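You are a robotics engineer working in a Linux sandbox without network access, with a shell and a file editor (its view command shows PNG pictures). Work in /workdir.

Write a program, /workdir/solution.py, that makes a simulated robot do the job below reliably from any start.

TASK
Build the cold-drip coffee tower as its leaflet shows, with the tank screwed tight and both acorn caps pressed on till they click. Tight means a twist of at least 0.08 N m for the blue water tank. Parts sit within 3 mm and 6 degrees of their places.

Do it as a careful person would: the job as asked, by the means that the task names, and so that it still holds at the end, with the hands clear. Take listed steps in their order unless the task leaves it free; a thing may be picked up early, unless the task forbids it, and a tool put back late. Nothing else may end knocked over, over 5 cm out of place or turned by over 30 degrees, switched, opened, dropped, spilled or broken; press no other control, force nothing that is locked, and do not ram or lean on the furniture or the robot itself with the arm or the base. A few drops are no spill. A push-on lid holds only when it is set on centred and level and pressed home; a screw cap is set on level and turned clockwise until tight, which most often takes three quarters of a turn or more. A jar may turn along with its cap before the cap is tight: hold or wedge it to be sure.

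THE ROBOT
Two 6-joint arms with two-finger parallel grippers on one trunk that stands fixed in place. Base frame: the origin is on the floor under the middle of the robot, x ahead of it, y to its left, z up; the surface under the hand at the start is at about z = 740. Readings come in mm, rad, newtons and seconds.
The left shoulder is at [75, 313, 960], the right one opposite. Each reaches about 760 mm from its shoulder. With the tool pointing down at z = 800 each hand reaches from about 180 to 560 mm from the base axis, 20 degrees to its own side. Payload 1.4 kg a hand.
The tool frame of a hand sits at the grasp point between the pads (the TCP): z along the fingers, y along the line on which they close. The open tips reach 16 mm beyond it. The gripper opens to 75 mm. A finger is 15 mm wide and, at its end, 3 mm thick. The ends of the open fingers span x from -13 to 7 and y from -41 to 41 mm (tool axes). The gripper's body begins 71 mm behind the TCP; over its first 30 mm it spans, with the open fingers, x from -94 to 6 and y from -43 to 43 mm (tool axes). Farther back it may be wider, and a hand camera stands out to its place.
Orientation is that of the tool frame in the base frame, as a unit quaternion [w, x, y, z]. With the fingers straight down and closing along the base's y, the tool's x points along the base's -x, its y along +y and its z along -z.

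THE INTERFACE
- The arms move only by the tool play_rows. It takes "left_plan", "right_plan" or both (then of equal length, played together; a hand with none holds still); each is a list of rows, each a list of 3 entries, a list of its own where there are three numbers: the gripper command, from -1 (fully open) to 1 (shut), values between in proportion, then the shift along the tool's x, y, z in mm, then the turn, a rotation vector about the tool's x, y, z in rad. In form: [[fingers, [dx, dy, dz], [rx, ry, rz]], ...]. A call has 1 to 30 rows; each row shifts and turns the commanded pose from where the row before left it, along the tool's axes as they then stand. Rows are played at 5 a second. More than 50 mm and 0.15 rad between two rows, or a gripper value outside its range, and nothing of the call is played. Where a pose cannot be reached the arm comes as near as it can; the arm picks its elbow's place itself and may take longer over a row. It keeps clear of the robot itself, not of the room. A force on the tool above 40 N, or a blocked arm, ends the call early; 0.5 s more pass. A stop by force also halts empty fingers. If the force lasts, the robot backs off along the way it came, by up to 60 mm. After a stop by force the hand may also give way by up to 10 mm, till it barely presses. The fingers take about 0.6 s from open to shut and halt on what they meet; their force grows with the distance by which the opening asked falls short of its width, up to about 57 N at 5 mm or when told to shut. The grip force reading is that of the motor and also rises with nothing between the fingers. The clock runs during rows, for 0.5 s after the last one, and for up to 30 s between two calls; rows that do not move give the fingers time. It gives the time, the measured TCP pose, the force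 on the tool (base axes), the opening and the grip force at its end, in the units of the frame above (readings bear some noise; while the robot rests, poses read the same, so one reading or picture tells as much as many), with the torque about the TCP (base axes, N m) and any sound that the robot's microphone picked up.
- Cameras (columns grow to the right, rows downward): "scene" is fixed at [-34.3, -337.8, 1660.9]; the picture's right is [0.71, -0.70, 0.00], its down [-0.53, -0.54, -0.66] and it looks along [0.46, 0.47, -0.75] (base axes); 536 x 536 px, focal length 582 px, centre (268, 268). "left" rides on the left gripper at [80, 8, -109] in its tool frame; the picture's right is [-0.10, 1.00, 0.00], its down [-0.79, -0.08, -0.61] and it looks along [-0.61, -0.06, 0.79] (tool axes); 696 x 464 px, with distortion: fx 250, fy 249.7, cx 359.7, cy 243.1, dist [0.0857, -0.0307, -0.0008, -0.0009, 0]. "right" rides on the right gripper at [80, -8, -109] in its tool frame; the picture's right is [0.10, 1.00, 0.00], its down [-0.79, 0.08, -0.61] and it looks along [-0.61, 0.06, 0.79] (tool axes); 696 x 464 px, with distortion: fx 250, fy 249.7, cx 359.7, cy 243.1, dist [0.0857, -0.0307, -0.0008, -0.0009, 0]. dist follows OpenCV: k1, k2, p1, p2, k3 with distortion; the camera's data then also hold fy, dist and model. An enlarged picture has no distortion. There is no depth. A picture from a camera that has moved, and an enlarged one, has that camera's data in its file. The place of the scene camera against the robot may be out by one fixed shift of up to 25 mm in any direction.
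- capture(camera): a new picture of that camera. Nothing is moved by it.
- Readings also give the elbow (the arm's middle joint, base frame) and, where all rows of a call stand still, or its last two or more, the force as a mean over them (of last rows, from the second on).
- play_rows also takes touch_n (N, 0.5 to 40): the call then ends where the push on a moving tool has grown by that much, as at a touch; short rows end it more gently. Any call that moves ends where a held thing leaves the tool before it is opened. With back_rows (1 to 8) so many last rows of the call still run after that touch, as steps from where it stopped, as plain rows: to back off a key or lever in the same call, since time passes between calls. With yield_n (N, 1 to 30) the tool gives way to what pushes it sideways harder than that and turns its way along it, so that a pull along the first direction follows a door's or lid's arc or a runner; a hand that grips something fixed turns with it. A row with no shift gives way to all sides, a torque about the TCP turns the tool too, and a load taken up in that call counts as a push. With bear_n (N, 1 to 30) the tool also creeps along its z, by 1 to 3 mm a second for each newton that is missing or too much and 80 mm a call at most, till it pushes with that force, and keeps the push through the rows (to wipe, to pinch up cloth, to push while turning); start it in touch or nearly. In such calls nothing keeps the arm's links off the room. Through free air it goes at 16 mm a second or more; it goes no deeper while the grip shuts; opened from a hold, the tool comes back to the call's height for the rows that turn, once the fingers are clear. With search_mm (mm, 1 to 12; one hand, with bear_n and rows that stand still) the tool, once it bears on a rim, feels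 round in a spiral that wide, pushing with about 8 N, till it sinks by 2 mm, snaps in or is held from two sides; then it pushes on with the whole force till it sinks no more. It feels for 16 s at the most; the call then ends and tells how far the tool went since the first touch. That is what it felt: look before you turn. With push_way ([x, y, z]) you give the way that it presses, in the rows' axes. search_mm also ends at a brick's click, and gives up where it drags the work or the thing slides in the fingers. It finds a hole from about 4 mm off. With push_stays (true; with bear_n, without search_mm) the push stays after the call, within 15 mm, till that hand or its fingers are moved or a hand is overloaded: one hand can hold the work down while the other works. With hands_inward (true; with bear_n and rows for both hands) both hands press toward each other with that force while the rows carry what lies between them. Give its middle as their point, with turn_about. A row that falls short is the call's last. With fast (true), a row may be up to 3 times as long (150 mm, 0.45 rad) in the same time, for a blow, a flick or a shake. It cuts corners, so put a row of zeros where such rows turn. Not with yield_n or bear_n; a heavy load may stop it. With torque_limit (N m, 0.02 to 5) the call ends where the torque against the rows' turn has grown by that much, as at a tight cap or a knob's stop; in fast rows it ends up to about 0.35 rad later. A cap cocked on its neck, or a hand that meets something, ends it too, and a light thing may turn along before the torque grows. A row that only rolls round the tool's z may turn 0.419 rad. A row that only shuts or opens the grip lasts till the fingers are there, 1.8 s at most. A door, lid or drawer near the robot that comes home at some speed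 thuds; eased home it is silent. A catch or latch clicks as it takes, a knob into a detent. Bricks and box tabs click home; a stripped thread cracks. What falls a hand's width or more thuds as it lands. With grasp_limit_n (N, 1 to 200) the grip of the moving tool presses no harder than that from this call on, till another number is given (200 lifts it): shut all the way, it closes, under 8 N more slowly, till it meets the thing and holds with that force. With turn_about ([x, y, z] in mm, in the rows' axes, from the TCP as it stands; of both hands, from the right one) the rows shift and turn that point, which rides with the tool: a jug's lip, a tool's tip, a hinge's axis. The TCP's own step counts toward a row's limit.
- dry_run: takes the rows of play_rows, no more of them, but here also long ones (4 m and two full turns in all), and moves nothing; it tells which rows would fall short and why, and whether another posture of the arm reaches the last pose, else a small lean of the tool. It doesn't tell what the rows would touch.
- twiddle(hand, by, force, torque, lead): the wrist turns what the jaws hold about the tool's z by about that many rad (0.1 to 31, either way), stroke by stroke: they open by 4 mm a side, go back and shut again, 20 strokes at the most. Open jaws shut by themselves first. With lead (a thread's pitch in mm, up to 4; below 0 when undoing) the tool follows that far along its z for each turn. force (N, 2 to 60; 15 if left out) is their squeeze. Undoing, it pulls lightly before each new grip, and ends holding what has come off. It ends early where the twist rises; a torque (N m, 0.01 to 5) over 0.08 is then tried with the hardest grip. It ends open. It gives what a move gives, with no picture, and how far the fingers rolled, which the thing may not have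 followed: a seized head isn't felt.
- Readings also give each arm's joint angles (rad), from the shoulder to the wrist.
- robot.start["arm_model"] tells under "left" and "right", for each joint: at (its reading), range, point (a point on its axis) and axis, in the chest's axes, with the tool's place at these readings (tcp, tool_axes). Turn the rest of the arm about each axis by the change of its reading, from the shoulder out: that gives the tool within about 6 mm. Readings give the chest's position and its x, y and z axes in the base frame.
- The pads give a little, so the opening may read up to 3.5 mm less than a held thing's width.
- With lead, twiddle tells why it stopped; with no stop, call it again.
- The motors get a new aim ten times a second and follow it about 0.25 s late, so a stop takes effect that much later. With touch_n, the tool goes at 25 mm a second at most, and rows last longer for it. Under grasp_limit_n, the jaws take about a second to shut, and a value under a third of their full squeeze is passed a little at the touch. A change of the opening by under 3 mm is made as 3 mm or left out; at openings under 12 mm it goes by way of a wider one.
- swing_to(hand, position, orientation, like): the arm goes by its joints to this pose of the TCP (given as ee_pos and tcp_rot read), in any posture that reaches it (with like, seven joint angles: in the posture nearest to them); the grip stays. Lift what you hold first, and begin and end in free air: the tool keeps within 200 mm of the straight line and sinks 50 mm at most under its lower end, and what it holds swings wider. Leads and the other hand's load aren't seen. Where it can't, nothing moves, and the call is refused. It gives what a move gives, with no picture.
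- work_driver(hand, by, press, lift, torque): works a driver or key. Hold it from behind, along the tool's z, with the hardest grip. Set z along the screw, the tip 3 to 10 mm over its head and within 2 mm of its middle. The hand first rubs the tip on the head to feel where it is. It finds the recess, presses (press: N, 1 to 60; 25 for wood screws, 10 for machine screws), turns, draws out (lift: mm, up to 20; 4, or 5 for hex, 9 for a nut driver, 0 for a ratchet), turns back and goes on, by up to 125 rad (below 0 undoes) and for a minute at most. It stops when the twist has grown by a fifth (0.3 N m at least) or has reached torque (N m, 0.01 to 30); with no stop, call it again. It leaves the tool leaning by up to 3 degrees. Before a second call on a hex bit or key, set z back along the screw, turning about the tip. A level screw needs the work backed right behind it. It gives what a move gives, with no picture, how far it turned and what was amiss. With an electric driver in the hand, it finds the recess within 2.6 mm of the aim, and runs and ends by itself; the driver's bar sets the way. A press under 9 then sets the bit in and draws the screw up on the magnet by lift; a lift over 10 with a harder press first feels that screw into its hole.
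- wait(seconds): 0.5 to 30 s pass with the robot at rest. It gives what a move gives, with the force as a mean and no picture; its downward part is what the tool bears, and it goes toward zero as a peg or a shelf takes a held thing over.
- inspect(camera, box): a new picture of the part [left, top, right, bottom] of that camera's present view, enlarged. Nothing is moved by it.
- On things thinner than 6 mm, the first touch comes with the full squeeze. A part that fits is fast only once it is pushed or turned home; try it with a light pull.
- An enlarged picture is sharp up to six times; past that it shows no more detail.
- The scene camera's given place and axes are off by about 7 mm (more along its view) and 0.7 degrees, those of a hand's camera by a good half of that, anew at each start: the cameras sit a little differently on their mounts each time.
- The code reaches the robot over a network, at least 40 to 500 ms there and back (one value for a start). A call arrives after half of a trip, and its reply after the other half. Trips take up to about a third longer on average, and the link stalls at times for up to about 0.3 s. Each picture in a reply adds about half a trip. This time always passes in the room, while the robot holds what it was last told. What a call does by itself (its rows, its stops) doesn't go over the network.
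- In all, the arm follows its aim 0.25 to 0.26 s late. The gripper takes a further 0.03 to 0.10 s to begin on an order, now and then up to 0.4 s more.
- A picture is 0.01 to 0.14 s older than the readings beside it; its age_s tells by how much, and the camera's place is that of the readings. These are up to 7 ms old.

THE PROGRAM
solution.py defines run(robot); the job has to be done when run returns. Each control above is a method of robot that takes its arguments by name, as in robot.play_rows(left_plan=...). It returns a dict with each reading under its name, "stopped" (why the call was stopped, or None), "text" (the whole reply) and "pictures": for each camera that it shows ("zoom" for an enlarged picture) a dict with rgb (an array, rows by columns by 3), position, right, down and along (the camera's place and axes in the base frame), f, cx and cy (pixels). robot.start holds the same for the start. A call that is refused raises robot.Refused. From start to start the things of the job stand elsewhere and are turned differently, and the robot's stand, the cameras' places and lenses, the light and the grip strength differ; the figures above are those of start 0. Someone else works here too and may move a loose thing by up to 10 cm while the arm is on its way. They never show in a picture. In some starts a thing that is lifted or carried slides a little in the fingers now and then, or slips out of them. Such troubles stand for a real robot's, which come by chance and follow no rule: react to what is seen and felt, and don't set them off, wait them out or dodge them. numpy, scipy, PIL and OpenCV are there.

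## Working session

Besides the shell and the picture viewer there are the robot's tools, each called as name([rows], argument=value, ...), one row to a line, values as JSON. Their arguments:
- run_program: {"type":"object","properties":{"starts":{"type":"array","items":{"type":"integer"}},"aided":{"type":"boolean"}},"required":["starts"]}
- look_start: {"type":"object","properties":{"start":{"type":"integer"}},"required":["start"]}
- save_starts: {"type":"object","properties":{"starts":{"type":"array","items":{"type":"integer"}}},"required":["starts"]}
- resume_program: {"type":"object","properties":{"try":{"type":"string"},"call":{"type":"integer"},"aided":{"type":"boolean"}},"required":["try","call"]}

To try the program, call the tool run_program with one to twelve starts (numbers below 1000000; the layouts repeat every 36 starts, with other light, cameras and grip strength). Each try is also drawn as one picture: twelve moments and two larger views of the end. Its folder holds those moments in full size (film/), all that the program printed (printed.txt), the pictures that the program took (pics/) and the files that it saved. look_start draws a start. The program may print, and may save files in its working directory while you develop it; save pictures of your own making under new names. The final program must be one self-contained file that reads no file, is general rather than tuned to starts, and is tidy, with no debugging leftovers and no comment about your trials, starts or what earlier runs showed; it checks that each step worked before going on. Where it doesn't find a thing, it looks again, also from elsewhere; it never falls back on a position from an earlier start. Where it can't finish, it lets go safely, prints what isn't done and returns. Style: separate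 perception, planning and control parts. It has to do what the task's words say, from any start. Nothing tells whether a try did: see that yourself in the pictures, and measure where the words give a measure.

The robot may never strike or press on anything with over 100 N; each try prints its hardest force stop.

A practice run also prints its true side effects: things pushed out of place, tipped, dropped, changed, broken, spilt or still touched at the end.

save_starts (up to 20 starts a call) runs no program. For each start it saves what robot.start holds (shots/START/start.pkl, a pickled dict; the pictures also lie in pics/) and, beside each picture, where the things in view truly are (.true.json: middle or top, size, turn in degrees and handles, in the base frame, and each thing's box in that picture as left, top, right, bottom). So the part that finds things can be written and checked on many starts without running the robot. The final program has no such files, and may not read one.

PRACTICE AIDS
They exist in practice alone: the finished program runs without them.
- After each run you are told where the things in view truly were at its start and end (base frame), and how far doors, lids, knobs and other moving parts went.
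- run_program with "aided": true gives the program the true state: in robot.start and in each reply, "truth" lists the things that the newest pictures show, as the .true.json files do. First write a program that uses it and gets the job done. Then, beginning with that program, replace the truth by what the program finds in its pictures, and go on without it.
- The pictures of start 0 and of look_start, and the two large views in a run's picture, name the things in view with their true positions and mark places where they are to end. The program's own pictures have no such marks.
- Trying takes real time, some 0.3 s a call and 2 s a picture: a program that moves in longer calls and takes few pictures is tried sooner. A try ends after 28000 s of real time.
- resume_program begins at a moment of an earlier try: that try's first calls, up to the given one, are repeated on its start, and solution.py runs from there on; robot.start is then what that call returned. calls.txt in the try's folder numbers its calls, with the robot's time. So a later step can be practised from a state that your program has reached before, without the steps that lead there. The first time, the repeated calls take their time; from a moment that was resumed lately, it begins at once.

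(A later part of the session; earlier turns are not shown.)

```bash
cd /workdir && ls runs | tail -25 && cat src/70_job.py
```

```text
098_start85
098_start89
098_start90
099_start20
099_start21
099_start22
099_start23
099_start24
099_start25
099_start26
099_start27
099_start28
099_start29
099_start30
099_start31
101_start108
101_start112
101_start118
101_start122
101_start125
101_start21
101_start22
101_start25
101_start26
101_start28


# ======================================================================================
# The job
# ======================================================================================

# Tool poses (x, y, z, then tilt, heading and roll in degrees) from which the cameras cover the table.
SURVEY = {
    "left": [(300, 330, 980, 10, 60, 10), (380, 270, 940, 0, 20, 0), (330, 190, 1030, 25, 15, -25),
             (370, 70, 950, 5, -35, 0), (480, 140, 960, 15, 25, 20), (430, 200, 1060, 35, -50, -30),
             (480, 330, 950, 15, -40, -20), (470, 460, 960, 20, 50, -10), (330, 380, 1040, 15, -15, 15),
             (360, 500, 950, 5, 5, 0)],
    "right": [(340, -260, 950, 5, 15, 0), (480, -230, 960, 20, 10, -15), (400, -200, 1060, 35, 65, 30),
              (500, -150, 960, 25, 60, 20), (360, -10, 1000, 15, 50, 15), (450, 20, 970, 25, 10, 0),
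              (470, -60, 960, 20, -10, -20), (380, -110, 940, 0, -15, 0), (300, -120, 970, 10, -25, -15),
              (330, -260, 1040, 20, 5, 15)],
}
WHOLE_VIEW, NEAR_VIEW = [0, 0, 696, 464], [165, 0, 555, 260]
PUSH_STEP, HARDEST_PUSH = 3, 30
# Under this push it takes 0.1 N m to rock the posts off their shoulders, and more to wind the tower up by this angle.
TIGHT_PUSH, TIGHT_WIND = 18, 6 * DEG
MOST_TWIST = 0.9  # N m as read, friction included
MOST_STROKES, MOST_TRIES = 24, 5


def survey_poses(hand):
    return [tool_pose(row[:3], *np.multiply(row[3:], DEG)) for row in SURVEY[hand]]


class Builder:
    def __init__(self, robot):
        self.hands = {name: Hand(name, robot.start) for name in HANDS}
        self.sounds = set()
        self.arms = {name: Arm(robot, hand, list(self.hands.values()), self.sounds) for name, hand in self.hands.items()}
        self.scene = Scene(self.hands)
        self.eyes = Eyes(robot, self.scene)
        self.to_do, self.doubted = list(STEPS), set()
        self.thread_left = PARTS["tank"].proud  # how far the tank has yet to be screwed down
        self.stood_at = {}  # for each thing that has been in a hand, the pose in which it last stood

    def other(self, arm):
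        return self.arms[OTHER[arm.hand.name]]

    def planner(self, arm, thing):
        """A planner for handling a thing once the other arm is out of the way."""
        return Planner(self.scene, arm.hand, [thing, self.other(arm).hand])

    def rest_joints(self, arm):
        return arm.hand.joints_for(tool_pose((290, 420 * SIDE[arm.hand.name], 1020), 15 * DEG, 0))[0]

    def travel(self, arm, joints):
        """Takes an arm to a posture through free air."""
        arm.regain_step()
        route = Planner(self.scene, arm.hand).path(joints)
        if route is None:
            raise Setback(f"no free way for the {arm.hand.name} arm")
        arm.follow(route, Arm.BRISK)
        arm.hand.deviation = np.zeros(6)

    def go(self, arm, joints):
        """Takes an arm to a posture once the other one is out of its way."""
        self.rest(self.other(arm))
        self.travel(arm, joints)

    def rest(self, arm):
        if travel(arm.hand.joints - self.rest_joints(arm)) > 40:
            self.travel(arm, self.rest_joints(arm))

    def survey(self):
        """Calibrates both arms and finds the kit."""
        wide, near = [], []
        self.arms["right"].follow([self.rest_joints(self.arms["right"])], Arm.BRISK)
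        for name, arm in self.arms.items():
            for tool in survey_poses(name):
                arm.follow([solve_joints(name, tool)[0]], Arm.BRISK)
                posture = copy.copy(arm.hand)
                wide.append(self.eyes.view(posture, WHOLE_VIEW))
                near.append(self.eyes.view(posture, NEAR_VIEW))
            locate_camera(arm.hand, wide[-len(SURVEY[name]):])
        self.scene.add_leaflet(Calibration(list(self.hands.values()), wide).solve())
        self.scene.take_stock(near)
        self.persist(self.scene.add_holders)

    def sweep(self, shift):
        """Views of the table from those poses of the survey, shifted, that the arms can take."""
        views = []
        for name, arm in self.arms.items():
            for tool in survey_poses(name) if not self.scene.held_by(arm.hand) else []:
                joints, room = arm.hand.joints_for(shifted(tool, shift))
                if room > Planner.LEAST_ROOM and Planner(self.scene, arm.hand, [self.other(arm).hand]).is_roomy(joints):
                    arm.jaws = -1.0
                    self.go(arm, joints)
                    views.append(self.eyes.view(copy.copy(arm.hand), NEAR_VIEW))
                    self.scene.place_camera(views[-1])
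        return views

    def seek(self):
        """Looks from new places till nothing of the kit is missing."""
        for shift, rigour in (((-15, 25, -10), 1.0), ((20, -30, -25), 0.55)):
            if self.scene.missing():
                self.scene.take_stock(self.sweep(shift), rigour)
        if self.scene.missing():
            raise Setback(f"not found: {', '.join(self.scene.missing())}")
        if BASE not in self.scene.tower:
            self.scene.found_tower()

    def hold(self, arm, thing, doubt):
        """Notes that a thing rides with a hand, and by how much (mm) it may have slid between the jaws."""
        spread = (doubt, 0.4, doubt, 0.4 * doubt, 2 * doubt, 0.6 * doubt)
        thing.settle(thing.pose, spread, arm.hand, arm.hand.pose @ pose(PINCH))

    def check_standing(self, arm, thing, doubt=2.0):
        self.scene.stand(thing, thing.pose, doubt)
        fit = self.eyes.look([arm.hand], apply(thing.pose, thing.shape.skin), [[thing]])
        if fit.support(thing) < 0.5:
            raise Lost(thing)

    def pick(self, arm, thing, tool):
        part = PARTS[thing.name]
        grip = inverse(thing.pose) @ tool
        arm.jaws = 1 - 2 * open_width(thing) / FULL_OPENING
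        self.go(arm, arm.hand.joints_for(backed_off(tool))[0])
        self.check_standing(arm, thing)
        arm.steer(thing.pose @ grip, PINCH, 1.2, 1.0)
        arm.shut(part.squeeze)
        self.check_grip(arm, thing)
        local = inverse(arm.hand.pose) @ thing.pose
        thing.settle(arm.hand.pose @ shifted(local, (0, -apply(local, apply(grip, PINCH))[1], 0)), np.zeros(6))
        self.hold(arm, thing, 2.0)
        self.stood_at[thing] = thing.pose
        arm.slide(shifted(arm.hand.pose, LIFT * UP))
        self.check_held(arm, thing)

    def check_grip(self, arm, thing):
        if not arm.grips(PARTS[thing.name].width):
            raise Lost(thing)

    def check_held(self, arm, thing):
        self.check_grip(arm, thing)
        self.hold(arm, thing, 2.0)
        fit = self.eyes.look([arm.hand], apply(thing.pose, thing.shape.skin), [[thing]])
        if fit.support(thing) < 0.35:
            raise Setback(f"the {thing.name} isn't seen in the hand")

    def look_at_tower(self, arm, thing, step, doubt=1.0):
        """Measures the tower and the part for a step with both cameras; gives the part's way to its seat."""
        self.scene.straighten()
        group = self.scene.held_by(arm.hand) or [thing]
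        if group[0].parent is arm.hand:
            self.check_grip(arm, group[0])
            self.hold(arm, group[0], doubt)
        points = [apply(self.scene.seat(*step)[0], thing.shape.skin), *(apply(part.pose, part.shape.skin) for part in group)]
        tower = [part for part in self.scene.tower.values() if part not in group and part.name not in BURIED]
        fit = self.eyes.look([arm.hand, self.other(arm).hand], np.vstack(points), [tower, group])
        if fit.support(*tower) < 0.3:
            raise Lost(self.scene.tower[BASE])
        if fit.support(*group) < 0.35:
            raise Lost(group[0])
        self.doubted.clear()
        return self.scene.seat(*step)[0][:3, 3] - thing.position

    def watch(self, arm, thing, step, seated):
        """Brings the other hand's camera to where it sees a part's seat from the side, clear of the seated tool."""
        helper, part, (seat, host) = self.other(arm), PARTS[thing.name], self.scene.seat(*step)
        mouth = apply(seat, circle(min(thing.shape.radius, 25), part.depth + 3, 8)[:, :3])
        screens = arm.hand.solids() + [(body.shape, body.pose) for body in self.scene.things if body not in (thing, host)]
        planner = Planner(self.scene, helper.hand)
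        swings = np.unique(np.linspace(-1.2, 1.2, 5) * part.swing)
        for tool in [backed_off(seated), *(turned(seated, swing * UP, seat[:3, 3]) for swing in swings)]:
            planner.avoid(arm.hand.at(arm.hand.joints_for(tool)[0]))
        joints = planner.watch_post(mouth, screens, (arm.hand.pose @ arm.hand.mount)[:3, 3])
        if joints is None:
            raise Setback("no place to watch from")
        helper.jaws = -1.0
        self.travel(helper, joints)

    def tool_for(self, arm, thing, step, height):
        """The tool's pose that has a held thing upright at a height over its seat."""
        seat, period = self.scene.seat(*step)[0], PARTS[thing.name].period
        yaw = yaw_of(upright(thing.pose))
        if period:
            yaw += wrapped(yaw_of(seat) - yaw, period)
        return pose(seat[:3, 3] + height * UP, yaw * UP) @ inverse(thing.pose) @ arm.hand.pose

    def station(self, step):
        part = PARTS[step[0]]
        return Station(self.scene.seat(*step)[0], part.depth + HOVER, part.period, True, part.swing)

    def put_back(self, arm, thing):
        """Returns a held thing to where it was taken from."""
        tool = self.stood_at[thing] @ inverse(thing.pose) @ arm.hand.pose
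        self.go(arm, arm.hand.joints_for(shifted(tool, LIFT * UP))[0])
        arm.lower(tool, apply(inverse(arm.hand.pose), thing.position), self.stood_at[thing][2, 3] + HOVER)
        self.scene.stand(thing, self.stood_at[thing])
        self.let_go(arm, thing)

    def carry(self, arm, thing, station):
        """Brings a held thing over a station."""
        grip = inverse(thing.pose) @ arm.hand.pose
        tool = self.planner(arm, thing).best_turn(thing, grip, station)[1]
        if tool is None:
            self.put_back(arm, thing)
            raise Setback(f"the {thing.name} can't be put in as it was held")
        rise = station.frame[2, 3] + station.rise - (tool @ inverse(grip))[2, 3]
        self.go(arm, arm.hand.joints_for(shifted(tool, rise * UP))[0])

    def set_down(self, arm, thing, station):
        """Stands a held thing on the table."""
        self.carry(arm, thing, station)
        self.check_held(arm, thing)
        frame = pose(station.frame[:3, 3], upright(thing.pose)[:3, :3])
        tool = frame @ inverse(thing.pose) @ arm.hand.pose
        arm.steer(shifted(tool, 5 * UP), PINCH, 3, 2)
        arm.slide(shifted(tool, -4 * UP), Arm.CREEP)
        self.scene.stand(thing, frame)
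        self.let_go(arm, thing)

    def lower(self, arm, thing, step, height):
        """Lowers a held thing to a height over its seat; gives the way that it is then seen to have left."""
        mouth = self.scene.seat(*step)[0][2, 3] + PARTS[thing.name].entry
        arm.lower(self.tool_for(arm, thing, step, height), apply(inverse(arm.hand.pose), thing.position), mouth)
        return self.look_at_tower(arm, thing, step)

    def insert(self, arm, thing, step):
        """Lowers a held thing into its seat, checking on it just over the mouth, just inside it and at the end."""
        part = PARTS[thing.name]
        for _ in range(6):
            end = drop_height(thing.name, inverse(thing.pose) @ arm.hand.pose) + part.proud + 0.7
            way = self.lower(arm, thing, step, part.entry + 7)
            if -way[2] > part.entry + 4 and norm(way[:2]) > 1:
                self.lower(arm, thing, step, part.entry + 3)
            way = self.lower(arm, thing, step, max(part.entry - 5, end))
            if end + 1 < -way[2] < part.entry - 2:
                way = self.lower(arm, thing, step, end)
            if -way[2] < end + 1.6 and norm(way[:2]) < 8:
                return
            arm.slide(shifted(arm.hand.pose, max(part.entry + 9 + way[2], 0) * UP))
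            self.look_at_tower(arm, thing, step, 2.0)
        raise Setback(f"the {thing.name} doesn't go in")

    def press_home(self, arm, cap):
        """Pushes a held cap down, ever harder, till it clicks."""
        tool, foot = arm.hand.pose, apply(inverse(arm.hand.pose), cap.position)
        for _ in range(HARDEST_PUSH // PUSH_STEP):
            if not self.sounds & CLICKS:
                arm.bear(PUSH_STEP, foot, tool)
        arm.ease()

    def wind(self, arm):
        """How far the top shelf is seen to be turned clockwise against the base."""
        shelf = self.scene.tower[TOP]
        shelf.settle(shelf.pose, (2, 2, 0.5, 0.5, 0.5, 3))
        fit = self.eyes.look([arm.hand, self.other(arm).hand], apply(shelf.pose, shelf.shape.skin), [[shelf]])
        if fit.support(shelf) < 0.35:
            raise Lost(shelf)
        return wrapped(yaw_of(self.scene.tower[BASE].pose) - yaw_of(shelf.pose), np.pi)

    def stroke(self, arm, tank, valve):
        """Turns the held tank clockwise to the end of the hand's swing, or till it is tight; tells whether it is."""
        self.thread_left += np.clip(self.scene.height(tank, TANK) - self.thread_left, -0.3, 0.05)
        near_seat = self.thread_left < 0.55 * PITCH
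        push = TIGHT_PUSH if near_seat else PUSH_STEP
        self.scene.install(valve, VALVE)
        tool = self.tool_for(arm, tank, TANK, self.scene.height(tank, TANK))
        foot, wind, tight = apply(inverse(arm.hand.pose), tank.position), 0.0, False
        left = wrapped(heading_of(tool) - bearing(arm.hand.name, tank.position)) + PARTS[tank.name].swing
        for _ in range(push // PUSH_STEP):
            arm.bear(PUSH_STEP, foot, tool)
        while (left > 0 or wind > TIGHT_WIND / 2) and not tight:
            angle = min(max(left, 3 * DEG), TIGHT_WIND + 3 * DEG - max(wind, 0) if near_seat else 24 * DEG)
            tool, left = arm.turn(-angle, push, foot, tool), left - angle
            self.thread_left = max(self.thread_left - PITCH * angle / (2 * np.pi), 0)
            wind = self.wind(arm) if near_seat else 0.0
            tight = wind > TIGHT_WIND or arm.twist() > MOST_TWIST
        if tight:
            arm.turn(wind + 2 * VALVE_PLAY, push, foot, tool)
        arm.ease()
        return tight

    def swing_back(self, arm, valve):
        """Lifts the valve's square out of its hole by the tank, and turns both back by a quarter."""
        self.scene.hang_valve(self.thread_left)
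        lifted, axis = self.tool_for(arm, valve, VALVE, VALVE_LIFT), self.scene.seat(*VALVE)[0][:3, 3]
        arm.slide(lifted)
        arm.trace([turned(lifted, angle * UP, axis) for angle in np.linspace(0, np.pi / 2, 20)], Arm.STEADY)

    def screw_tight(self, arm, tank):
        """Screws the tank on in one grip, a quarter turn at a time, with the shelf's hole as a spanner on the valve."""
        valve = self.scene.tower[VALVE]
        if tank.parent is not arm.hand:
            self.hold(arm, tank, 1.0)
            self.stood_at[tank] = tank.pose
        self.look_at_tower(arm, tank, TANK)
        for _ in range(MOST_STROKES):
            if valve.parent is tank:
                self.insert(arm, valve, VALVE)
            if self.stroke(arm, tank, valve):
                return
            self.swing_back(arm, valve)
        raise Setback("the tank doesn't get tight")

    def on_thread(self, arm):
        """Whether a hand holds the tank in the valve, so that it can't take it away."""
        return any(thing.name == "tank" and norm(thing.position - self.scene.seat(*TANK)[0][:3, 3]) < PARTS["tank"].depth
                   for thing in self.scene.held_by(arm.hand))

    def let_go(self, arm, thing):
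        if arm.jaws > 0.99:
            arm.ease()
            arm.shut(3)
            arm.open(open_width(thing))
        arm.rise()
        arm.slide(backed_off(arm.hand.pose))

    def fasten(self, arm, thing, step):
        """Fastens a part that is held in its seat, if it needs that, and lets go of it."""
        if thing.name == "acorn cap":
            self.press_home(arm, thing)
        if step == TANK:
            self.screw_tight(arm, thing)
            self.scene.install(thing, step)
        self.let_go(arm, thing)

    def check_seated(self, arm, thing, step):
        """Checks that a part sits in its seat; one that stands too high counts as loose again."""
        height = -self.look_at_tower(arm, thing, step)[2]
        if height > PARTS[thing.name].proud + 2:
            self.scene.stand(self.scene.tower.pop(step), thing.pose)
            raise Setback(f"the {thing.name} isn't down in its seat")
        if thing.name == "acorn cap" and height > 0.5 and not self.sounds & CLICKS:
            raise Setback("the acorn cap hasn't clicked")
        if step == TANK and height > 1:
            raise Setback("the tank isn't screwed down")

    def draw(self, arm, shelf, pull):
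        """Draws a shelf along its tray by its middle hole."""
        tool = Planner(self.scene, arm.hand, [shelf]).hook(shelf, pull)
        if tool is None:
            raise Setback(f"the {shelf.name} is out of reach")
        grip = inverse(shelf.pose) @ tool
        arm.jaws = -1.0
        self.go(arm, arm.hand.joints_for(shifted(tool, 35 * UP))[0])
        self.check_standing(arm, shelf)
        arm.shut(10)
        arm.steer(shifted(shelf.pose @ grip, 14 * UP), PINCH, 1.5, 3)
        arm.steer(shelf.pose @ grip, PINCH, 3, 1.5, tries=4)
        arm.slide(shifted(shelf.pose @ grip, pull))
        self.scene.stand(shelf, shifted(shelf.pose, pull))
        arm.slide(shifted(arm.hand.pose, 45 * UP))
        arm.open(FULL_OPENING)
        self.check_standing(arm, shelf, 8)

    def relay(self, thing, step):
        """Brings a thing to where the left hand can take it in a grip that suits its seat."""
        name, end = step
        if name in POSTS and end > 0:
            self.build((name, -end))
            post = self.scene.tower.pop((name, -end))
            return self.scene.stand(post, post.pose)
        for arm in reversed(self.arms.values()) if name not in POSTS else []:
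            planner = self.planner(arm, thing)
            for station in planner.free_spots(thing)[:40] if planner.best_grip(thing, standing(thing)) is not None else []:
                tool = planner.best_grip(thing, standing(thing), station)
                if tool is not None:
                    self.pick(arm, thing, tool)
                    return self.set_down(arm, thing, station)
        near_end = min(apply(self.scene.tray, [(0, 63, 12), (0, -63, 12)]), key=lambda end: end[0])
        if step == TOP and thing.position[2] > TABLE_Z + 6 and norm(near_end - thing.position) > 30:
            return self.draw(self.arms["left"], thing, (near_end - thing.position) * LEVEL)
        raise Setback(f"the {name} is out of reach")

    def fetch(self, step):
        """Takes the part for a step into a hand that can put it in, unless one has it already."""
        for arm in self.arms.values():
            for thing in self.scene.held_by(arm.hand):
                return arm, thing
        for _ in range(3):
            things = sorted(self.scene.loose(step[0]), key=lambda thing: norm(thing.position - SHOULDER["left"]))
            for arm, thing in itertools.product(self.arms.values(), things):
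                tool = self.planner(arm, thing).best_grip(thing, standing(thing), self.station(step))
                if tool is not None:
                    self.pick(arm, thing, tool)
                    return arm, thing
            self.relay(things[0], step)
        raise Setback(f"the {step[0]} is out of reach")

    def put_in(self, step):
        """Brings the part for a step into its seat and fastens it; gives the arm that did it."""
        arm, thing = self.fetch(step)
        if not self.on_thread(arm):
            self.carry(arm, thing, self.station(step))
            self.watch(arm, thing, step, self.tool_for(arm, thing, step, 0))
            self.look_at_tower(arm, thing, step, 2.0)
            arm.slide(self.tool_for(arm, thing, step, PARTS[thing.name].depth + 13))
        if step not in self.scene.tower:
            self.insert(arm, thing, step)
            self.scene.install(thing, step)
        self.fasten(arm, thing, step)
        return arm

    def come_back(self, step):
        """Looks afresh at a part that is in the tower already, and fastens it if it needs that; gives the arm that did it."""
        thing = self.scene.tower[step]
        self.scene.straighten()
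        for arm in self.arms.values():
            tool = self.planner(arm, thing).best_grip(thing, self.station(step))
            if tool is not None:
                break
        else:
            raise Setback(f"the {thing.name} is out of reach")
        grip = shifted(tool, -self.scene.seat(*step)[0][:3, 3] - UP)
        arm.jaws = 1 - 2 * open_width(thing) / FULL_OPENING
        self.go(arm, arm.hand.joints_for(backed_off(tool))[0])
        self.watch(arm, thing, step, tool)
        self.look_at_tower(arm, thing, step)
        if PARTS[thing.name].proud:
            arm.steer(shifted(grip, thing.position), PINCH, 1.2, 1.0)
            arm.shut(PARTS[thing.name].squeeze)
            self.check_grip(arm, thing)
            self.fasten(arm, thing, step)
        return arm

    def build(self, step):
        self.sounds -= CLICKS
        left_there = step in self.scene.tower and not any(map(self.on_thread, self.arms.values()))
        arm = self.come_back(step) if left_there else self.put_in(step)
        self.check_seated(arm, self.scene.tower[step], step)

    def notice_slip(self, arm):
        """Gives up what has left a hand; a part that left it just over its seat is first looked for there."""
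        arm.call("wait", seconds=1)
        held = self.scene.held_by(arm.hand)
        if held and not arm.grips(PARTS[held[0].name].width):
            for thing in reversed(held):
                step = next(step for step in (*self.to_do, VALVE) if step[0] == thing.name)
                if norm(thing.position - self.scene.seat(*step)[0][:3, 3]) < PARTS[thing.name].depth + HOVER:
                    self.scene.install(thing, step)
                else:
                    self.scene.forget(thing)

    def get_clear(self, arm):
        """Draws a hand back into free air: upward with what it holds, else open and backward."""
        away = shifted(arm.hand.pose, LIFT * UP)
        if not self.scene.held_by(arm.hand):
            arm.open(min(arm.hand.opening + 2 * JAW_GAP * (arm.jaws > 0.99), FULL_OPENING))
            away = backed_off(arm.hand.pose)
        if not Planner(self.scene, arm.hand).is_roomy(arm.hand.joints):
            tools = [blend(arm.hand.pose, away, share) for share in (1, 0.7, 0.4)]
            arm.slide(next((tool for tool in tools if arm.hand.joints_for(tool)[1] > 0.02), arm.hand.pose))

    def recover(self, setback):
        """Gives up what isn't where it was taken to be, a part of the tower at the second time; gets the hands clear."""
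        self.scene.setbacks.append({name: hand.joints for name, hand in self.hands.items()})
        if isinstance(setback, Lost) and not isinstance(setback.thing.parent, Hand):
            if setback.thing in self.doubted or setback.thing not in self.scene.tower.values():
                self.scene.forget(setback.thing)
            self.doubted.add(setback.thing)
        for arm in self.arms.values():
            self.notice_slip(arm)
            if self.on_thread(arm):
                arm.ease()
            else:
                self.get_clear(arm)

    def persist(self, action):
        """Does something once the whole kit is found, and tries again after setbacks."""
        trouble, self.doubted, self.scene.setbacks = None, set(), []
        for _ in range(MOST_TRIES):
            try:
                if trouble:
                    print(f"Trying again: {trouble}.")
                    self.recover(trouble)
                self.seek()
                return action()
            except Setback as setback:
                trouble = setback
        raise trouble

    def assemble(self):
        """Takes the leaflet's steps in turn; if a cap is heard to come off, the caps are pressed home again."""
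        for _ in range(2 * len(STEPS)):
            if not self.to_do:
                return
            self.persist(lambda: self.build(self.to_do[0]))
            self.to_do[:1] = [step for step in self.scene.tower if step[0] == "acorn cap" and POP in self.sounds]
            self.sounds.clear()

    def withdraw(self):
        """Empties both hands and parks them."""
        for arm in self.arms.values():
            self.notice_slip(arm)
            self.get_clear(arm)
            for thing in self.scene.held_by(arm.hand)[:1]:
                self.put_back(arm, thing)
        for arm in reversed(self.arms.values()):
            self.rest(arm)


def run(robot):
    builder = Builder(robot)
    for stages in ((builder.survey, builder.assemble), (builder.withdraw,)):
        try:
            for stage in stages:
                stage()
        except Exception as trouble:
            print(f"Stopped: {trouble}.")
    print(f"Not done: {', '.join(name for name, _ in builder.to_do)}." if builder.to_do else "The tower is built.")
```

```bash
cd /workdir && cat dev/harness.py | head -120
```

```text
# appended to the program in development
import sys, os, pickle, time, traceback
sys.path.insert(0, '/workdir/dev')
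import lib0
cv2.setNumThreads(1)
np.set_printoptions(precision=1, suppress=True, linewidth=220)
DEV = dict(n=0, calls=0, t=0.0)
class Rec(lib0.Rec):
    def _put(s, name, kw, r):
        DEV['calls'] += name != 'start'; DEV['t'] = r.get('time_s', DEV['t'])
        if r.get('truth'): DEV['truth'] = r['truth']
        extra = [l for l in r.get('text', '').split('\n') if l and not l.startswith(('left', 'right', 'chest', 'time', 'head'))]
        if name not in ('inspect', 'start', 'capture') and (extra or r.get('stopped')): print('   TEXT', DEV['calls'], r.get('stopped'), extra)
        super()._put(name, kw, r)
def overlay(view, outlines):
    im = np.ascontiguousarray(view.image[..., ::-1])
    for o in outlines:
        if o.view is view:
            for a, k in zip(o.project()[0], o.matches()):
                if np.all(np.abs(a) < 5000): cv2.circle(im, (int(a[0]*16), int(a[1]*16)), 14, (0,255,0) if k else (0,0,255), -1, cv2.LINE_AA, 4)
    return im[::-1, ::-1]
def six(T): return np.r_[T[:3, 3], rotvec(T) / DEG]
def dump(obj, name):
    import types
    mod = sys.modules.setdefault('sol', types.ModuleType('sol'))
    for k, v in list(globals().items()):
        if isinstance(v, type) and v.__module__ in (__name__, 'sol'): v.__module__ = 'sol'; setattr(mod, k, v)
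    class P(pickle.Pickler):
        def persistent_id(s, o):
            if isinstance(o, (Lathe, Plate)): return next((k for k, v in SHAPES.items() if v is o), None)
    with open(name, 'wb') as f: P(f).dump(obj)
def undump(name):
    class U(pickle.Unpickler):
        def persistent_load(s, k): return SHAPES[k]
        def find_class(s, m, n): return globals()[n] if m == 'sol' else super().find_class(m, n)
    return U(open(name, 'rb')).load()
def wrap(cls, name):
    def deco(f):
        old = getattr(cls, name); setattr(cls, name, lambda *a, **k: f(old, *a, **k))
    return deco
@wrap(Eyes, 'close_up')
def _(old, self, *a, **k):
    v = old(self, *a, **k); DEV.setdefault('views', []).append((v, DEV['calls'])); return v
@wrap(Eyes, 'look')
def _(old, self, hands, points, groups, *a, **k):
    DEV['n'] += 1; DEV['views'] = []; t = time.process_time(); thing = groups[-1][-1]; before = thing.pose
    dump((self.scene, hands, points, groups), 'L/%03d.pkl' % DEV['n'])
    fit = old(self, hands, points, groups, *a, **k)
    line = '  look %d c%d t%.0f cpu%.1f %s sup %.2f moved %s' % (DEV['n'], DEV['calls'], DEV['t'], time.process_time() - t, thing.name[:7], fit.support(thing), np.r_[thing.position - before[:3, 3], rotvec(thing.pose @ inverse(before)) / DEG])
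    if len(groups) > 1:
        line += ' tower ' + ' '.join('%d' % (100 * fit.support(b)) for b in groups[0])
        if DEV.get('step'): line += ' off seat %s tilt %.1f' % (thing.position - self.scene.seat(*DEV['step'])[0][:3, 3], tilt_of(thing.pose) / DEG) + (' yaw %.1f' % (wrapped(yaw_of(thing.pose) - yaw_of(self.scene.seat(*VALVE)[0]), np.pi / 2) / DEG) if thing.name == 'valve' else '')
    line += ' hand ' + ' '.join('%.1f' % norm(h.deviation) for h in hands)
    print(line)
    cv2.imwrite('L/%03d.jpg' % DEV['n'], np.hstack([cv2.resize(overlay(v, fit.outlines), (696, 464)) for v, _ in DEV['views']]))
    pickle.dump([(c, v.nominal_focal, v.centre) for v, c in DEV['views']], open('L/%03d.views' % DEV['n'], 'wb'))
    return fit
@wrap(Arm, 'steer')
def _(old, self, tool, point, *a, **k):
    c = DEV['calls']; r = old(self, tool, point, *a, **k)
    print('   steer', DEV['calls'] - c, r, apply(self.hand.pose, point) - apply(tool, point), 'rot', rotvec(self.hand.pose @ inverse(tool)) / DEG); return r
@wrap(Arm, 'lower')
def _(old, self, tool, point, *a, **k):
    c = DEV['calls']; DEV['trail'] = []; r = old(self, tool, point, *a, **k)
    print('   lower', DEV['calls'] - c, r, ' '.join('%.1f,%.1f,%.1f' % tuple(-m) for m in DEV['trail'] + [self.miss(tool, point)]), 'rot', rotvec(self.hand.pose @ inverse(tool)) / DEG); return r
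@wrap(Arm, 'correction')
def _(old, self, shift, point, tool):
    DEV.setdefault('trail', []).append(self.miss(tool, point)); return old(self, shift, point, tool)
@wrap(Builder, 'stroke')
def _(old, self, arm, tank, valve):
    DEV['tw'] = []; DEV['trail'] = []; h = self.scene.height(tank, TANK); head = lambda: (heading_of(arm.hand.pose) - bearing(arm.hand.name, tank.position)) / DEG; h0 = head(); r = None
    try: r = old(self, arm, tank, valve); return r
    finally: print('   twists c%d height %.2f head %.0f..%.0f' % (DEV['calls'], h, h0, head()), *DEV['tw'], r, *self.sounds, '\n    off', ' '.join('%.1f,%.1f,%.1f' % tuple(-m) for m in DEV['trail']))
@wrap(Builder, 'wind')
def _(old, self, arm):
    r = old(self, arm); DEV['tw'].append('w%.1f' % (r / DEG)); return r
@wrap(Builder, 'look_at_tower')
def _(old, self, arm, thing, step, *a):
    DEV['step'] = VALVE if len(self.scene.held_by(arm.hand)) > 1 else step; return old(self, arm, thing, step, *a)
@wrap(Arm, 'trace')
def _(old, self, tools, pace):
    old(self, tools, pace)
    if DEV.get('step') in (VALVE, TANK): print('   trace', len(tools), -self.miss(tools[-1], PINCH), 'rot', rotvec(self.hand.pose @ inverse(tools[-1])) / DEG)
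@wrap(Arm, 'twist')
def _(old, self):
    r = old(self); s, b = (truth('square'), truth('base')) if 'truth' in DEV else (None, None)
    DEV['tw'].append('%.0f' % (100 * r) + ('/%d' % ((s['yaw'] - b['yaw'] + 90) % 180 - 90) if s and b else '')); return r
@wrap(Builder, 'build')
def _(old, self, step):
    DEV['step'] = step; print('STEP', step)
    try: r = old(self, step)
    except Exception: fail(); raise
    checkpoint(self, STEPS.index(step)); return r
@wrap(Builder, 'survey')
def _(old, self):
    try: r = old(self)
    except Exception: fail(); raise
    checkpoint(self, 'survey'); return r
@wrap(Builder, 'press_home')
def _(old, self, arm, *a, **k):
    DEV['trail'] = []; r = old(self, arm, *a, **k)
    print('   press', bool(self.sounds), 3 * len(DEV['trail']), 'N', self.sounds, ' '.join('%.1f,%.1f,%.1f' % tuple(-m) for m in DEV['trail'][1:])); return r
@wrap(Arm, 'call')
def _(old, self, *a, **k):
    self.robot.tag = dict(h=self.hand.name, before=self.command, where=[f.name for f in traceback.extract_stack()[-14:] if f.name not in ('_', '<lambda>')]); return old(self, *a, **k)
@wrap(Arm, 'shut')
def _(old, self, *a, **k):
    p = self.hand.pose; r = old(self, *a, **k); T = self.hand.pose
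    print('   shut', self.hand.name, self.hand.opening, 'tilt %.0f head %.0f' % (np.arccos(-T[2,2]) / DEG, np.arctan2(T[1,2], T[0,2]) / DEG), 'hand moved', six(inverse(p) @ T)); return r
def begin(robot, state=None):
    sys.stdout = open('out.txt', 'w', buffering=1); os.makedirs('L', exist_ok=True)
    robot = Rec(robot); B = Builder(robot)
    if state:
        scene, arms, _, B.stood_at = undump(state); B.hands = scene.hands; B.scene = B.eyes.scene = scene
        for n, arm in B.arms.items():
            arm.hand, arm.hands = B.hands[n], list(B.hands.values()); arm.command, arm.jaws, arm.in_step = arms[n]
        B.to_do = [s for s in STEPS if s not in scene.tower]
    return B
def checkpoint(B, name):
    dump((B.scene, {n: (a.command, a.jaws, a.in_step) for n, a in B.arms.items()}, None, B.stood_at), 'L/state_%s.pkl' % name); print('CHECKPOINT', name, 'call', DEV['calls'], 't', DEV['t'], 'cpu %.0f' % time.process_time(), 'rss', __import__('resource').getrusage(0).ru_maxrss // 1024, time.strftime('%H:%M'))
```

```bash
cd /workdir && for s in 26 22; do echo == $s; awk '/square-hole/{f=1} f' runs/101_start$s/out.txt | cut -c1-220 | head -45; done
```

```text
== 26
STEP ('square-hole shelf', 0)
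  look 53 c404 t618 cpu0.2 square- sup 0.93 moved [ 2.   1.3 -0.2  0.   0.   0.2] hand 0.8
   steer 15 False [-0.4 -0.3  0.8] rot [-0.2  0.3  0.2]
   shut left 13.8 tilt 25 head 37 hand moved [-1.9 -4.  -3.7  0.8 -0.4 -0. ]
  look 54 c422 t643 cpu0.5 square- sup 0.27 moved [-1.7  4.6  2.7  5.2 -1.1  4.8] hand 0.0
FAIL Setback("the square-hole shelf isn't seen in the hand") [('build', 2053), ('put_in', 2016), ('fetch', 2009), ('pick', 1759), ('check_held', 1770)]
Trying again: the square-hole shelf isn't seen in the hand.
STEP ('square-hole shelf', 0)
  look 55 c429 t659 cpu3.1 square- sup 0.24 moved [-1.1 -0.1  2.9 -4.2  1.4 -2.6] tower 71 0 0 73 80 66 off seat [-0.7  3.3 45.2] tilt 4.1 hand 1.9 2.0
FAIL Lost("the square-hole shelf isn't where it should be") [('build', 2053), ('put_in', 2020), ('look_at_tower', 1785)]
Trying again: the square-hole shelf isn't where it should be.
STEP ('square-hole shelf', 0)
  look 56 c438 t681 cpu3.0 square- sup 0.23 moved [ 0.   0.6 -0.3 -1.7  0.5 -0.9] tower 72 57 0 79 84 79 off seat [-0.5  1.3 31. ] tilt 2.7 hand 1.0 1.4
FAIL Lost("the square-hole shelf isn't where it should be") [('build', 2053), ('put_in', 2020), ('look_at_tower', 1785)]
Trying again: the square-hole shelf isn't where it should be.
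STEP ('square-hole shelf', 0)
  look 57 c447 t702 cpu3.1 square- sup 0.25 moved [-0.6 -0.1  1.9 -1.2 -0.7 -0.6] tower 82 60 0 77 79 79 off seat [-2.  -1.3 35.1] tilt 1.3 hand 1.3 1.8
FAIL Lost("the square-hole shelf isn't where it should be") [('build', 2053), ('put_in', 2020), ('look_at_tower', 1785)]
Trying again: the square-hole shelf isn't where it should be.
STEP ('square-hole shelf', 0)
  look 58 c456 t724 cpu3.7 square- sup 0.25 moved [-1.1  1.   4.8 -2.8  0.1 -0.8] tower 82 54 0 85 51 72 off seat [-1.9  0.7 36.8] tilt 3.4 hand 1.0 2.1
FAIL Lost("the square-hole shelf isn't where it should be") [('build', 2053), ('put_in', 2020), ('look_at_tower', 1785)]
Stopped: the square-hole shelf isn't where it should be.
   lower 37 False 1.2,-0.2,58.1 -1.2,0.4,49.9 -0.2,-0.8,47.0 -0.3,-0.3,46.5 -1.3,-0.3,43.1 -0.6,0.1,42.5 0.3,-0.4,38.3 0.5,0.6,36.5 2.4,1.2,36.7 2.0,0.5,34.3 0.8,-0.1,30.5 -0.5,0.4,27.4 0.6,-0.3,27.0 -1.0,-0.5,23.1 -1.5,
   shut left 14.0 tilt 25 head 51 hand moved [ 0.4  0.4  0.7 -0.1  0.1 -0.1]
Not done: square-hole shelf.
== 22
STEP ('square-hole shelf', 0)
  look 44 c322 t435 cpu0.1 square- sup 0.92 moved [ 1.8  1.5 -0.1  0.   0.   0.1] hand 0.5
   steer 15 False [3.5 1.3 1.7] rot [ 0.9 -1.3 -0.2]
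   shut left 0.4 tilt 21 head -8 hand moved [-0.8 -3.  -5.8  1.  -0.1 -0.6]
FAIL Lost("the square-hole shelf isn't where it should be") [('build', 2053), ('put_in', 2016), ('fetch', 2009), ('pick', 1753), ('check_grip', 1763)]
Trying again: the square-hole shelf isn't where it should be.
STEP ('square-hole shelf', 0)
  look 45 c387 t539 cpu0.1 square- sup 0.93 moved [ 2.6 -0.2 -0.1  0.   0.  -0.3] hand 0.7
   steer 3 True [ 0.5 -0.2  0.3] rot [-0.  -0.2 -0.1]
   shut left 13.9 tilt 25 head -26 hand moved [ 0.2  4.5 -2.3 -0.5  0.2 -0. ]
  look 46 c393 t547 cpu0.5 square- sup 0.50 moved [-3.9  5.3 10.8  0.4 -2.9 -0.4] hand 0.0
  look 47 c397 t556 cpu2.8 square- sup 0.35 moved [ 0.7 -0.3 -0.1 -0.1  0.3  0.2] tower 79 0 0 55 81 78 off seat [-2.4 -1.8 44.6] tilt 0.6 hand 1.1 1.0
   lower 10 True -1.2,-0.7,6.1 0.7,-1.1,4.4 1.3,-0.9,1.9 0.5,-0.9,1.5 -0.1,0.3,0.9 0.8,-0.4,1.1 2.6,0.0,1.3 2.3,0.1,0.9 0.3,-0.5,0.8 1.9,-0.1,0.7 2.2,0.2,0.3 rot [ 0.  -0.8 -0.1]
  look 48 c410 t571 cpu2.8 square- sup 0.38 moved [ 0.2 -0.3  1.4  0.4 -0.   0.3] tower 84 0 56 62 71 63 off seat [-0.3 -1.5 27.9] tilt 0.9 hand 1.0 1.1
   lower 34 True -0.3,-1.5,5.9 0.5,-1.1,5.8 0.5,-0.8,5.7 1.5,0.4,5.2 3.0,-0.3,5.5 3.1,-0.4,5.2 2.7,-0.5,5.0 2.4,-0.8,4.4 4.5,0.1,4.3 5.1,-1.6,4.1 4.7,-0.7,4.4 3.7,-0.5,4.5 2.3,-0.2,4.6 0.3,-0.4,3.9 0.0,-0.4,3.9 -0.8,-0.3
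  look 49 c446 t607 cpu2.8 square- sup 0.34 moved [ 0.4 -1.3  0.9 -0.5 -0.9 -0.8] tower 28 0 23 67 73 68 off seat [ 0.  -2.4 23.4] tilt 1.5 hand 1.1 0.9
FAIL Lost("the square-hole shelf isn't where it should be") [('build', 2053), ('put_in', 2023), ('insert', 1858), ('lower', 1849), ('look_at_tower', 1785)]
Trying again: the square-hole shelf isn't where it should be.
STEP ('square-hole shelf', 0)
  look 50 c455 t627 cpu2.8 square- sup 0.41 moved [ 0.3  1.9  0.1  1.3 -0.1  1.2] tower 85 0 0 60 74 69 off seat [-1.6  0.6 37. ] tilt 1.7 hand 1.6 0.9
   lower 14 True -1.2,-0.5,5.5 -0.8,0.3,4.0 0.3,0.2,2.3 -0.1,0.5,1.9 1.8,-0.1,2.7 0.6,0.2,1.7 2.6,-0.1,1.8 3.6,-0.4,1.5 3.8,0.6,1.7 1.6,0.7,1.8 1.5,0.7,1.2 2.2,0.2,1.6 2.2,0.7,1.2 1.6,-0.6,1.0 2.0,0.0,0.5 rot [-0.  -0.9 
  look 51 c472 t646 cpu2.9 square- sup 0.41 moved [ 0.3  0.3  1.3 -0.1 -0.5 -0. ] tower 78 0 64 69 73 66 off seat [-0.3  0.1 28. ] tilt 1.3 hand 1.6 1.2
   lower 51 False -0.3,0.1,14.0 -1.9,-0.2,14.0 -1.8,-0.5,13.9 -1.1,0.3,13.6 -0.1,-0.5,13.3 1.7,-0.3,13.5 2.4,0.8,13.4 4.6,0.4,13.0 5.0,-0.2,13.3 1.9,-1.1,13.2 2.7,-0.2,13.2 3.2,-0.6,12.9 2.7,-0.1,12.8 1.6,-0.2,12.4 3.3,-
  look 52 c525 t697 cpu6.9 square- sup 0.39 moved [-0.8 -0.7  0.1  0.   0.6  0.6] tower 22 0 15 64 50 73 off seat [-6.9  0.5 18.1] tilt 0.6 hand 1.1 1.0
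  look 53 c528 t707 cpu3.0 square- sup 0.34 moved [ 1.5 -1.   0.6 -1.4 -0.8 -0.7] tower 79 0 50 72 74 65 off seat [ 1.4  2.  28.5] tilt 1.3 hand 1.7 0.9
FAIL Lost("the square-hole shelf isn't where it should be") [('build', 2053), ('put_in', 2023), ('insert', 1865), ('look_at_tower', 1785)]
Trying again: the square-hole shelf isn't where it should be.
STEP ('square-hole shelf', 0)
  look 54 c537 t726 cpu3.0 square- sup 0.35 moved [ 0.2  2.8 -0.4  0.8  0.3  0.5] tower 79 0 0 66 71 65 off seat [-3.4  2.7 33.8] tilt 2.3 hand 1.2 0.7
FAIL Lost("the square-hole shelf isn't where it should be") [('build', 2053), ('put_in', 2020), ('look_at_tower', 1785)]
Trying again: the square-hole shelf isn't where it should be.
STEP ('square-hole shelf', 0)
  look 55 c546 t745 cpu3.1 square- sup 0.39 moved [ 0.3  4.3 -0.4  0.9 -0.2  0.5] tower 77 0 0 57 76 59 off seat [-3.4  3.7 36. ] tilt 1.6 hand 1.1 1.4
   lower 25 True -0.0,0.5,6.0 1.1,-0.3,3.9 1.1,-0.0,3.6 -0.3,0.4,2.7 -0.4,-0.1,2.9 0.4,-0.9,3.0 2.6,-0.3,2.3 4.9,-0.7,3.1 4.6,0.1,2.8 0.2,-0.1,2.3 1.5,-0.2,2.0 1.6,-0.5,2.0 0.2,0.0,1.5 0.5,-1.0,1.8 3.3,-0.2,1.7 2.0,-0.4,
  look 56 c574 t774 cpu2.8 square- sup 0.38 moved [ 0.5 -0.1  1.8 -0.4 -0.2 -0.2] tower 82 0 47 70 75 60 off seat [ 0.2 -1.2 28.2] tilt 0.8 hand 1.7 1.1
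   lower 39 True 0.2,-1.2,6.2 2.8,-0.6,6.4 3.9,-1.0,6.1 1.8,-0.9,6.0 0.6,-0.6,5.7 1.0,-1.7,5.7 4.1,-1.1,5.8 2.4,-0.5,5.6 2.8,-0.5,5.0 2.3,-0.9,5.0 3.7,-0.6,5.1 3.0,-0.2,4.6 2.8,-1.6,4.8 2.6,-0.3,4.3 1.3,0.0,4.4 1.4,-0.8,
  look 57 c615 t814 cpu2.6 square- sup 0.40 moved [ 0.3 -0.2  0.6 -0.1 -0.3  0. ] tower 31 0 11 70 64 68 off seat [-2.1 -0.8 21.5] tilt 0.9 hand 2.4 0.9
   lower 4 True -2.1,-0.8,7.5 -0.6,-0.3,8.2 -0.4,-0.5,7.6 0.4,-0.2,6.5 -53.5,8.1,-79.9 rot [ 2.3 17.7  0.6]
  look 58 c621 t821 cpu9.8 square- sup 0.31 moved [-1.6  2.4 -3.2  1.6  0.8 -0.2] tower 28 38 33 34 26 62 off seat [-37.   12.9 -67.9] tilt 18.9 hand 2.4 0.6
FAIL Lost("the square-hole shelf isn't where it should be") [('build', 2053), ('put_in', 2023), ('insert', 1859), ('lower', 1849), ('look_at_tower', 1785)]
Stopped: the square-hole shelf isn't where it should be.
   lower 28 False 1.0,0.5,60.8 0.4,-0.5,56.8 0.6,-0.2,55.9 -1.5,-2.4,48.8 -2.0,-2.0,46.2 2.1,0.0,46.7 0.4,0.3,43.4 -0.4,0.6,41.6 -1.3,-0.3,37.6 -0.5,-0.4,36.0 0.9,0.4,35.0 1.1,1.0,33.9 -0.5,0.2,30.0 0.3,-0.0,28.6 -0.7,0.
   shut left 14.1 tilt 23 head -36 hand moved [-0.2 -0.2  0.2  0.2  0.  -0.1]
Not done: square-hole shelf.
```

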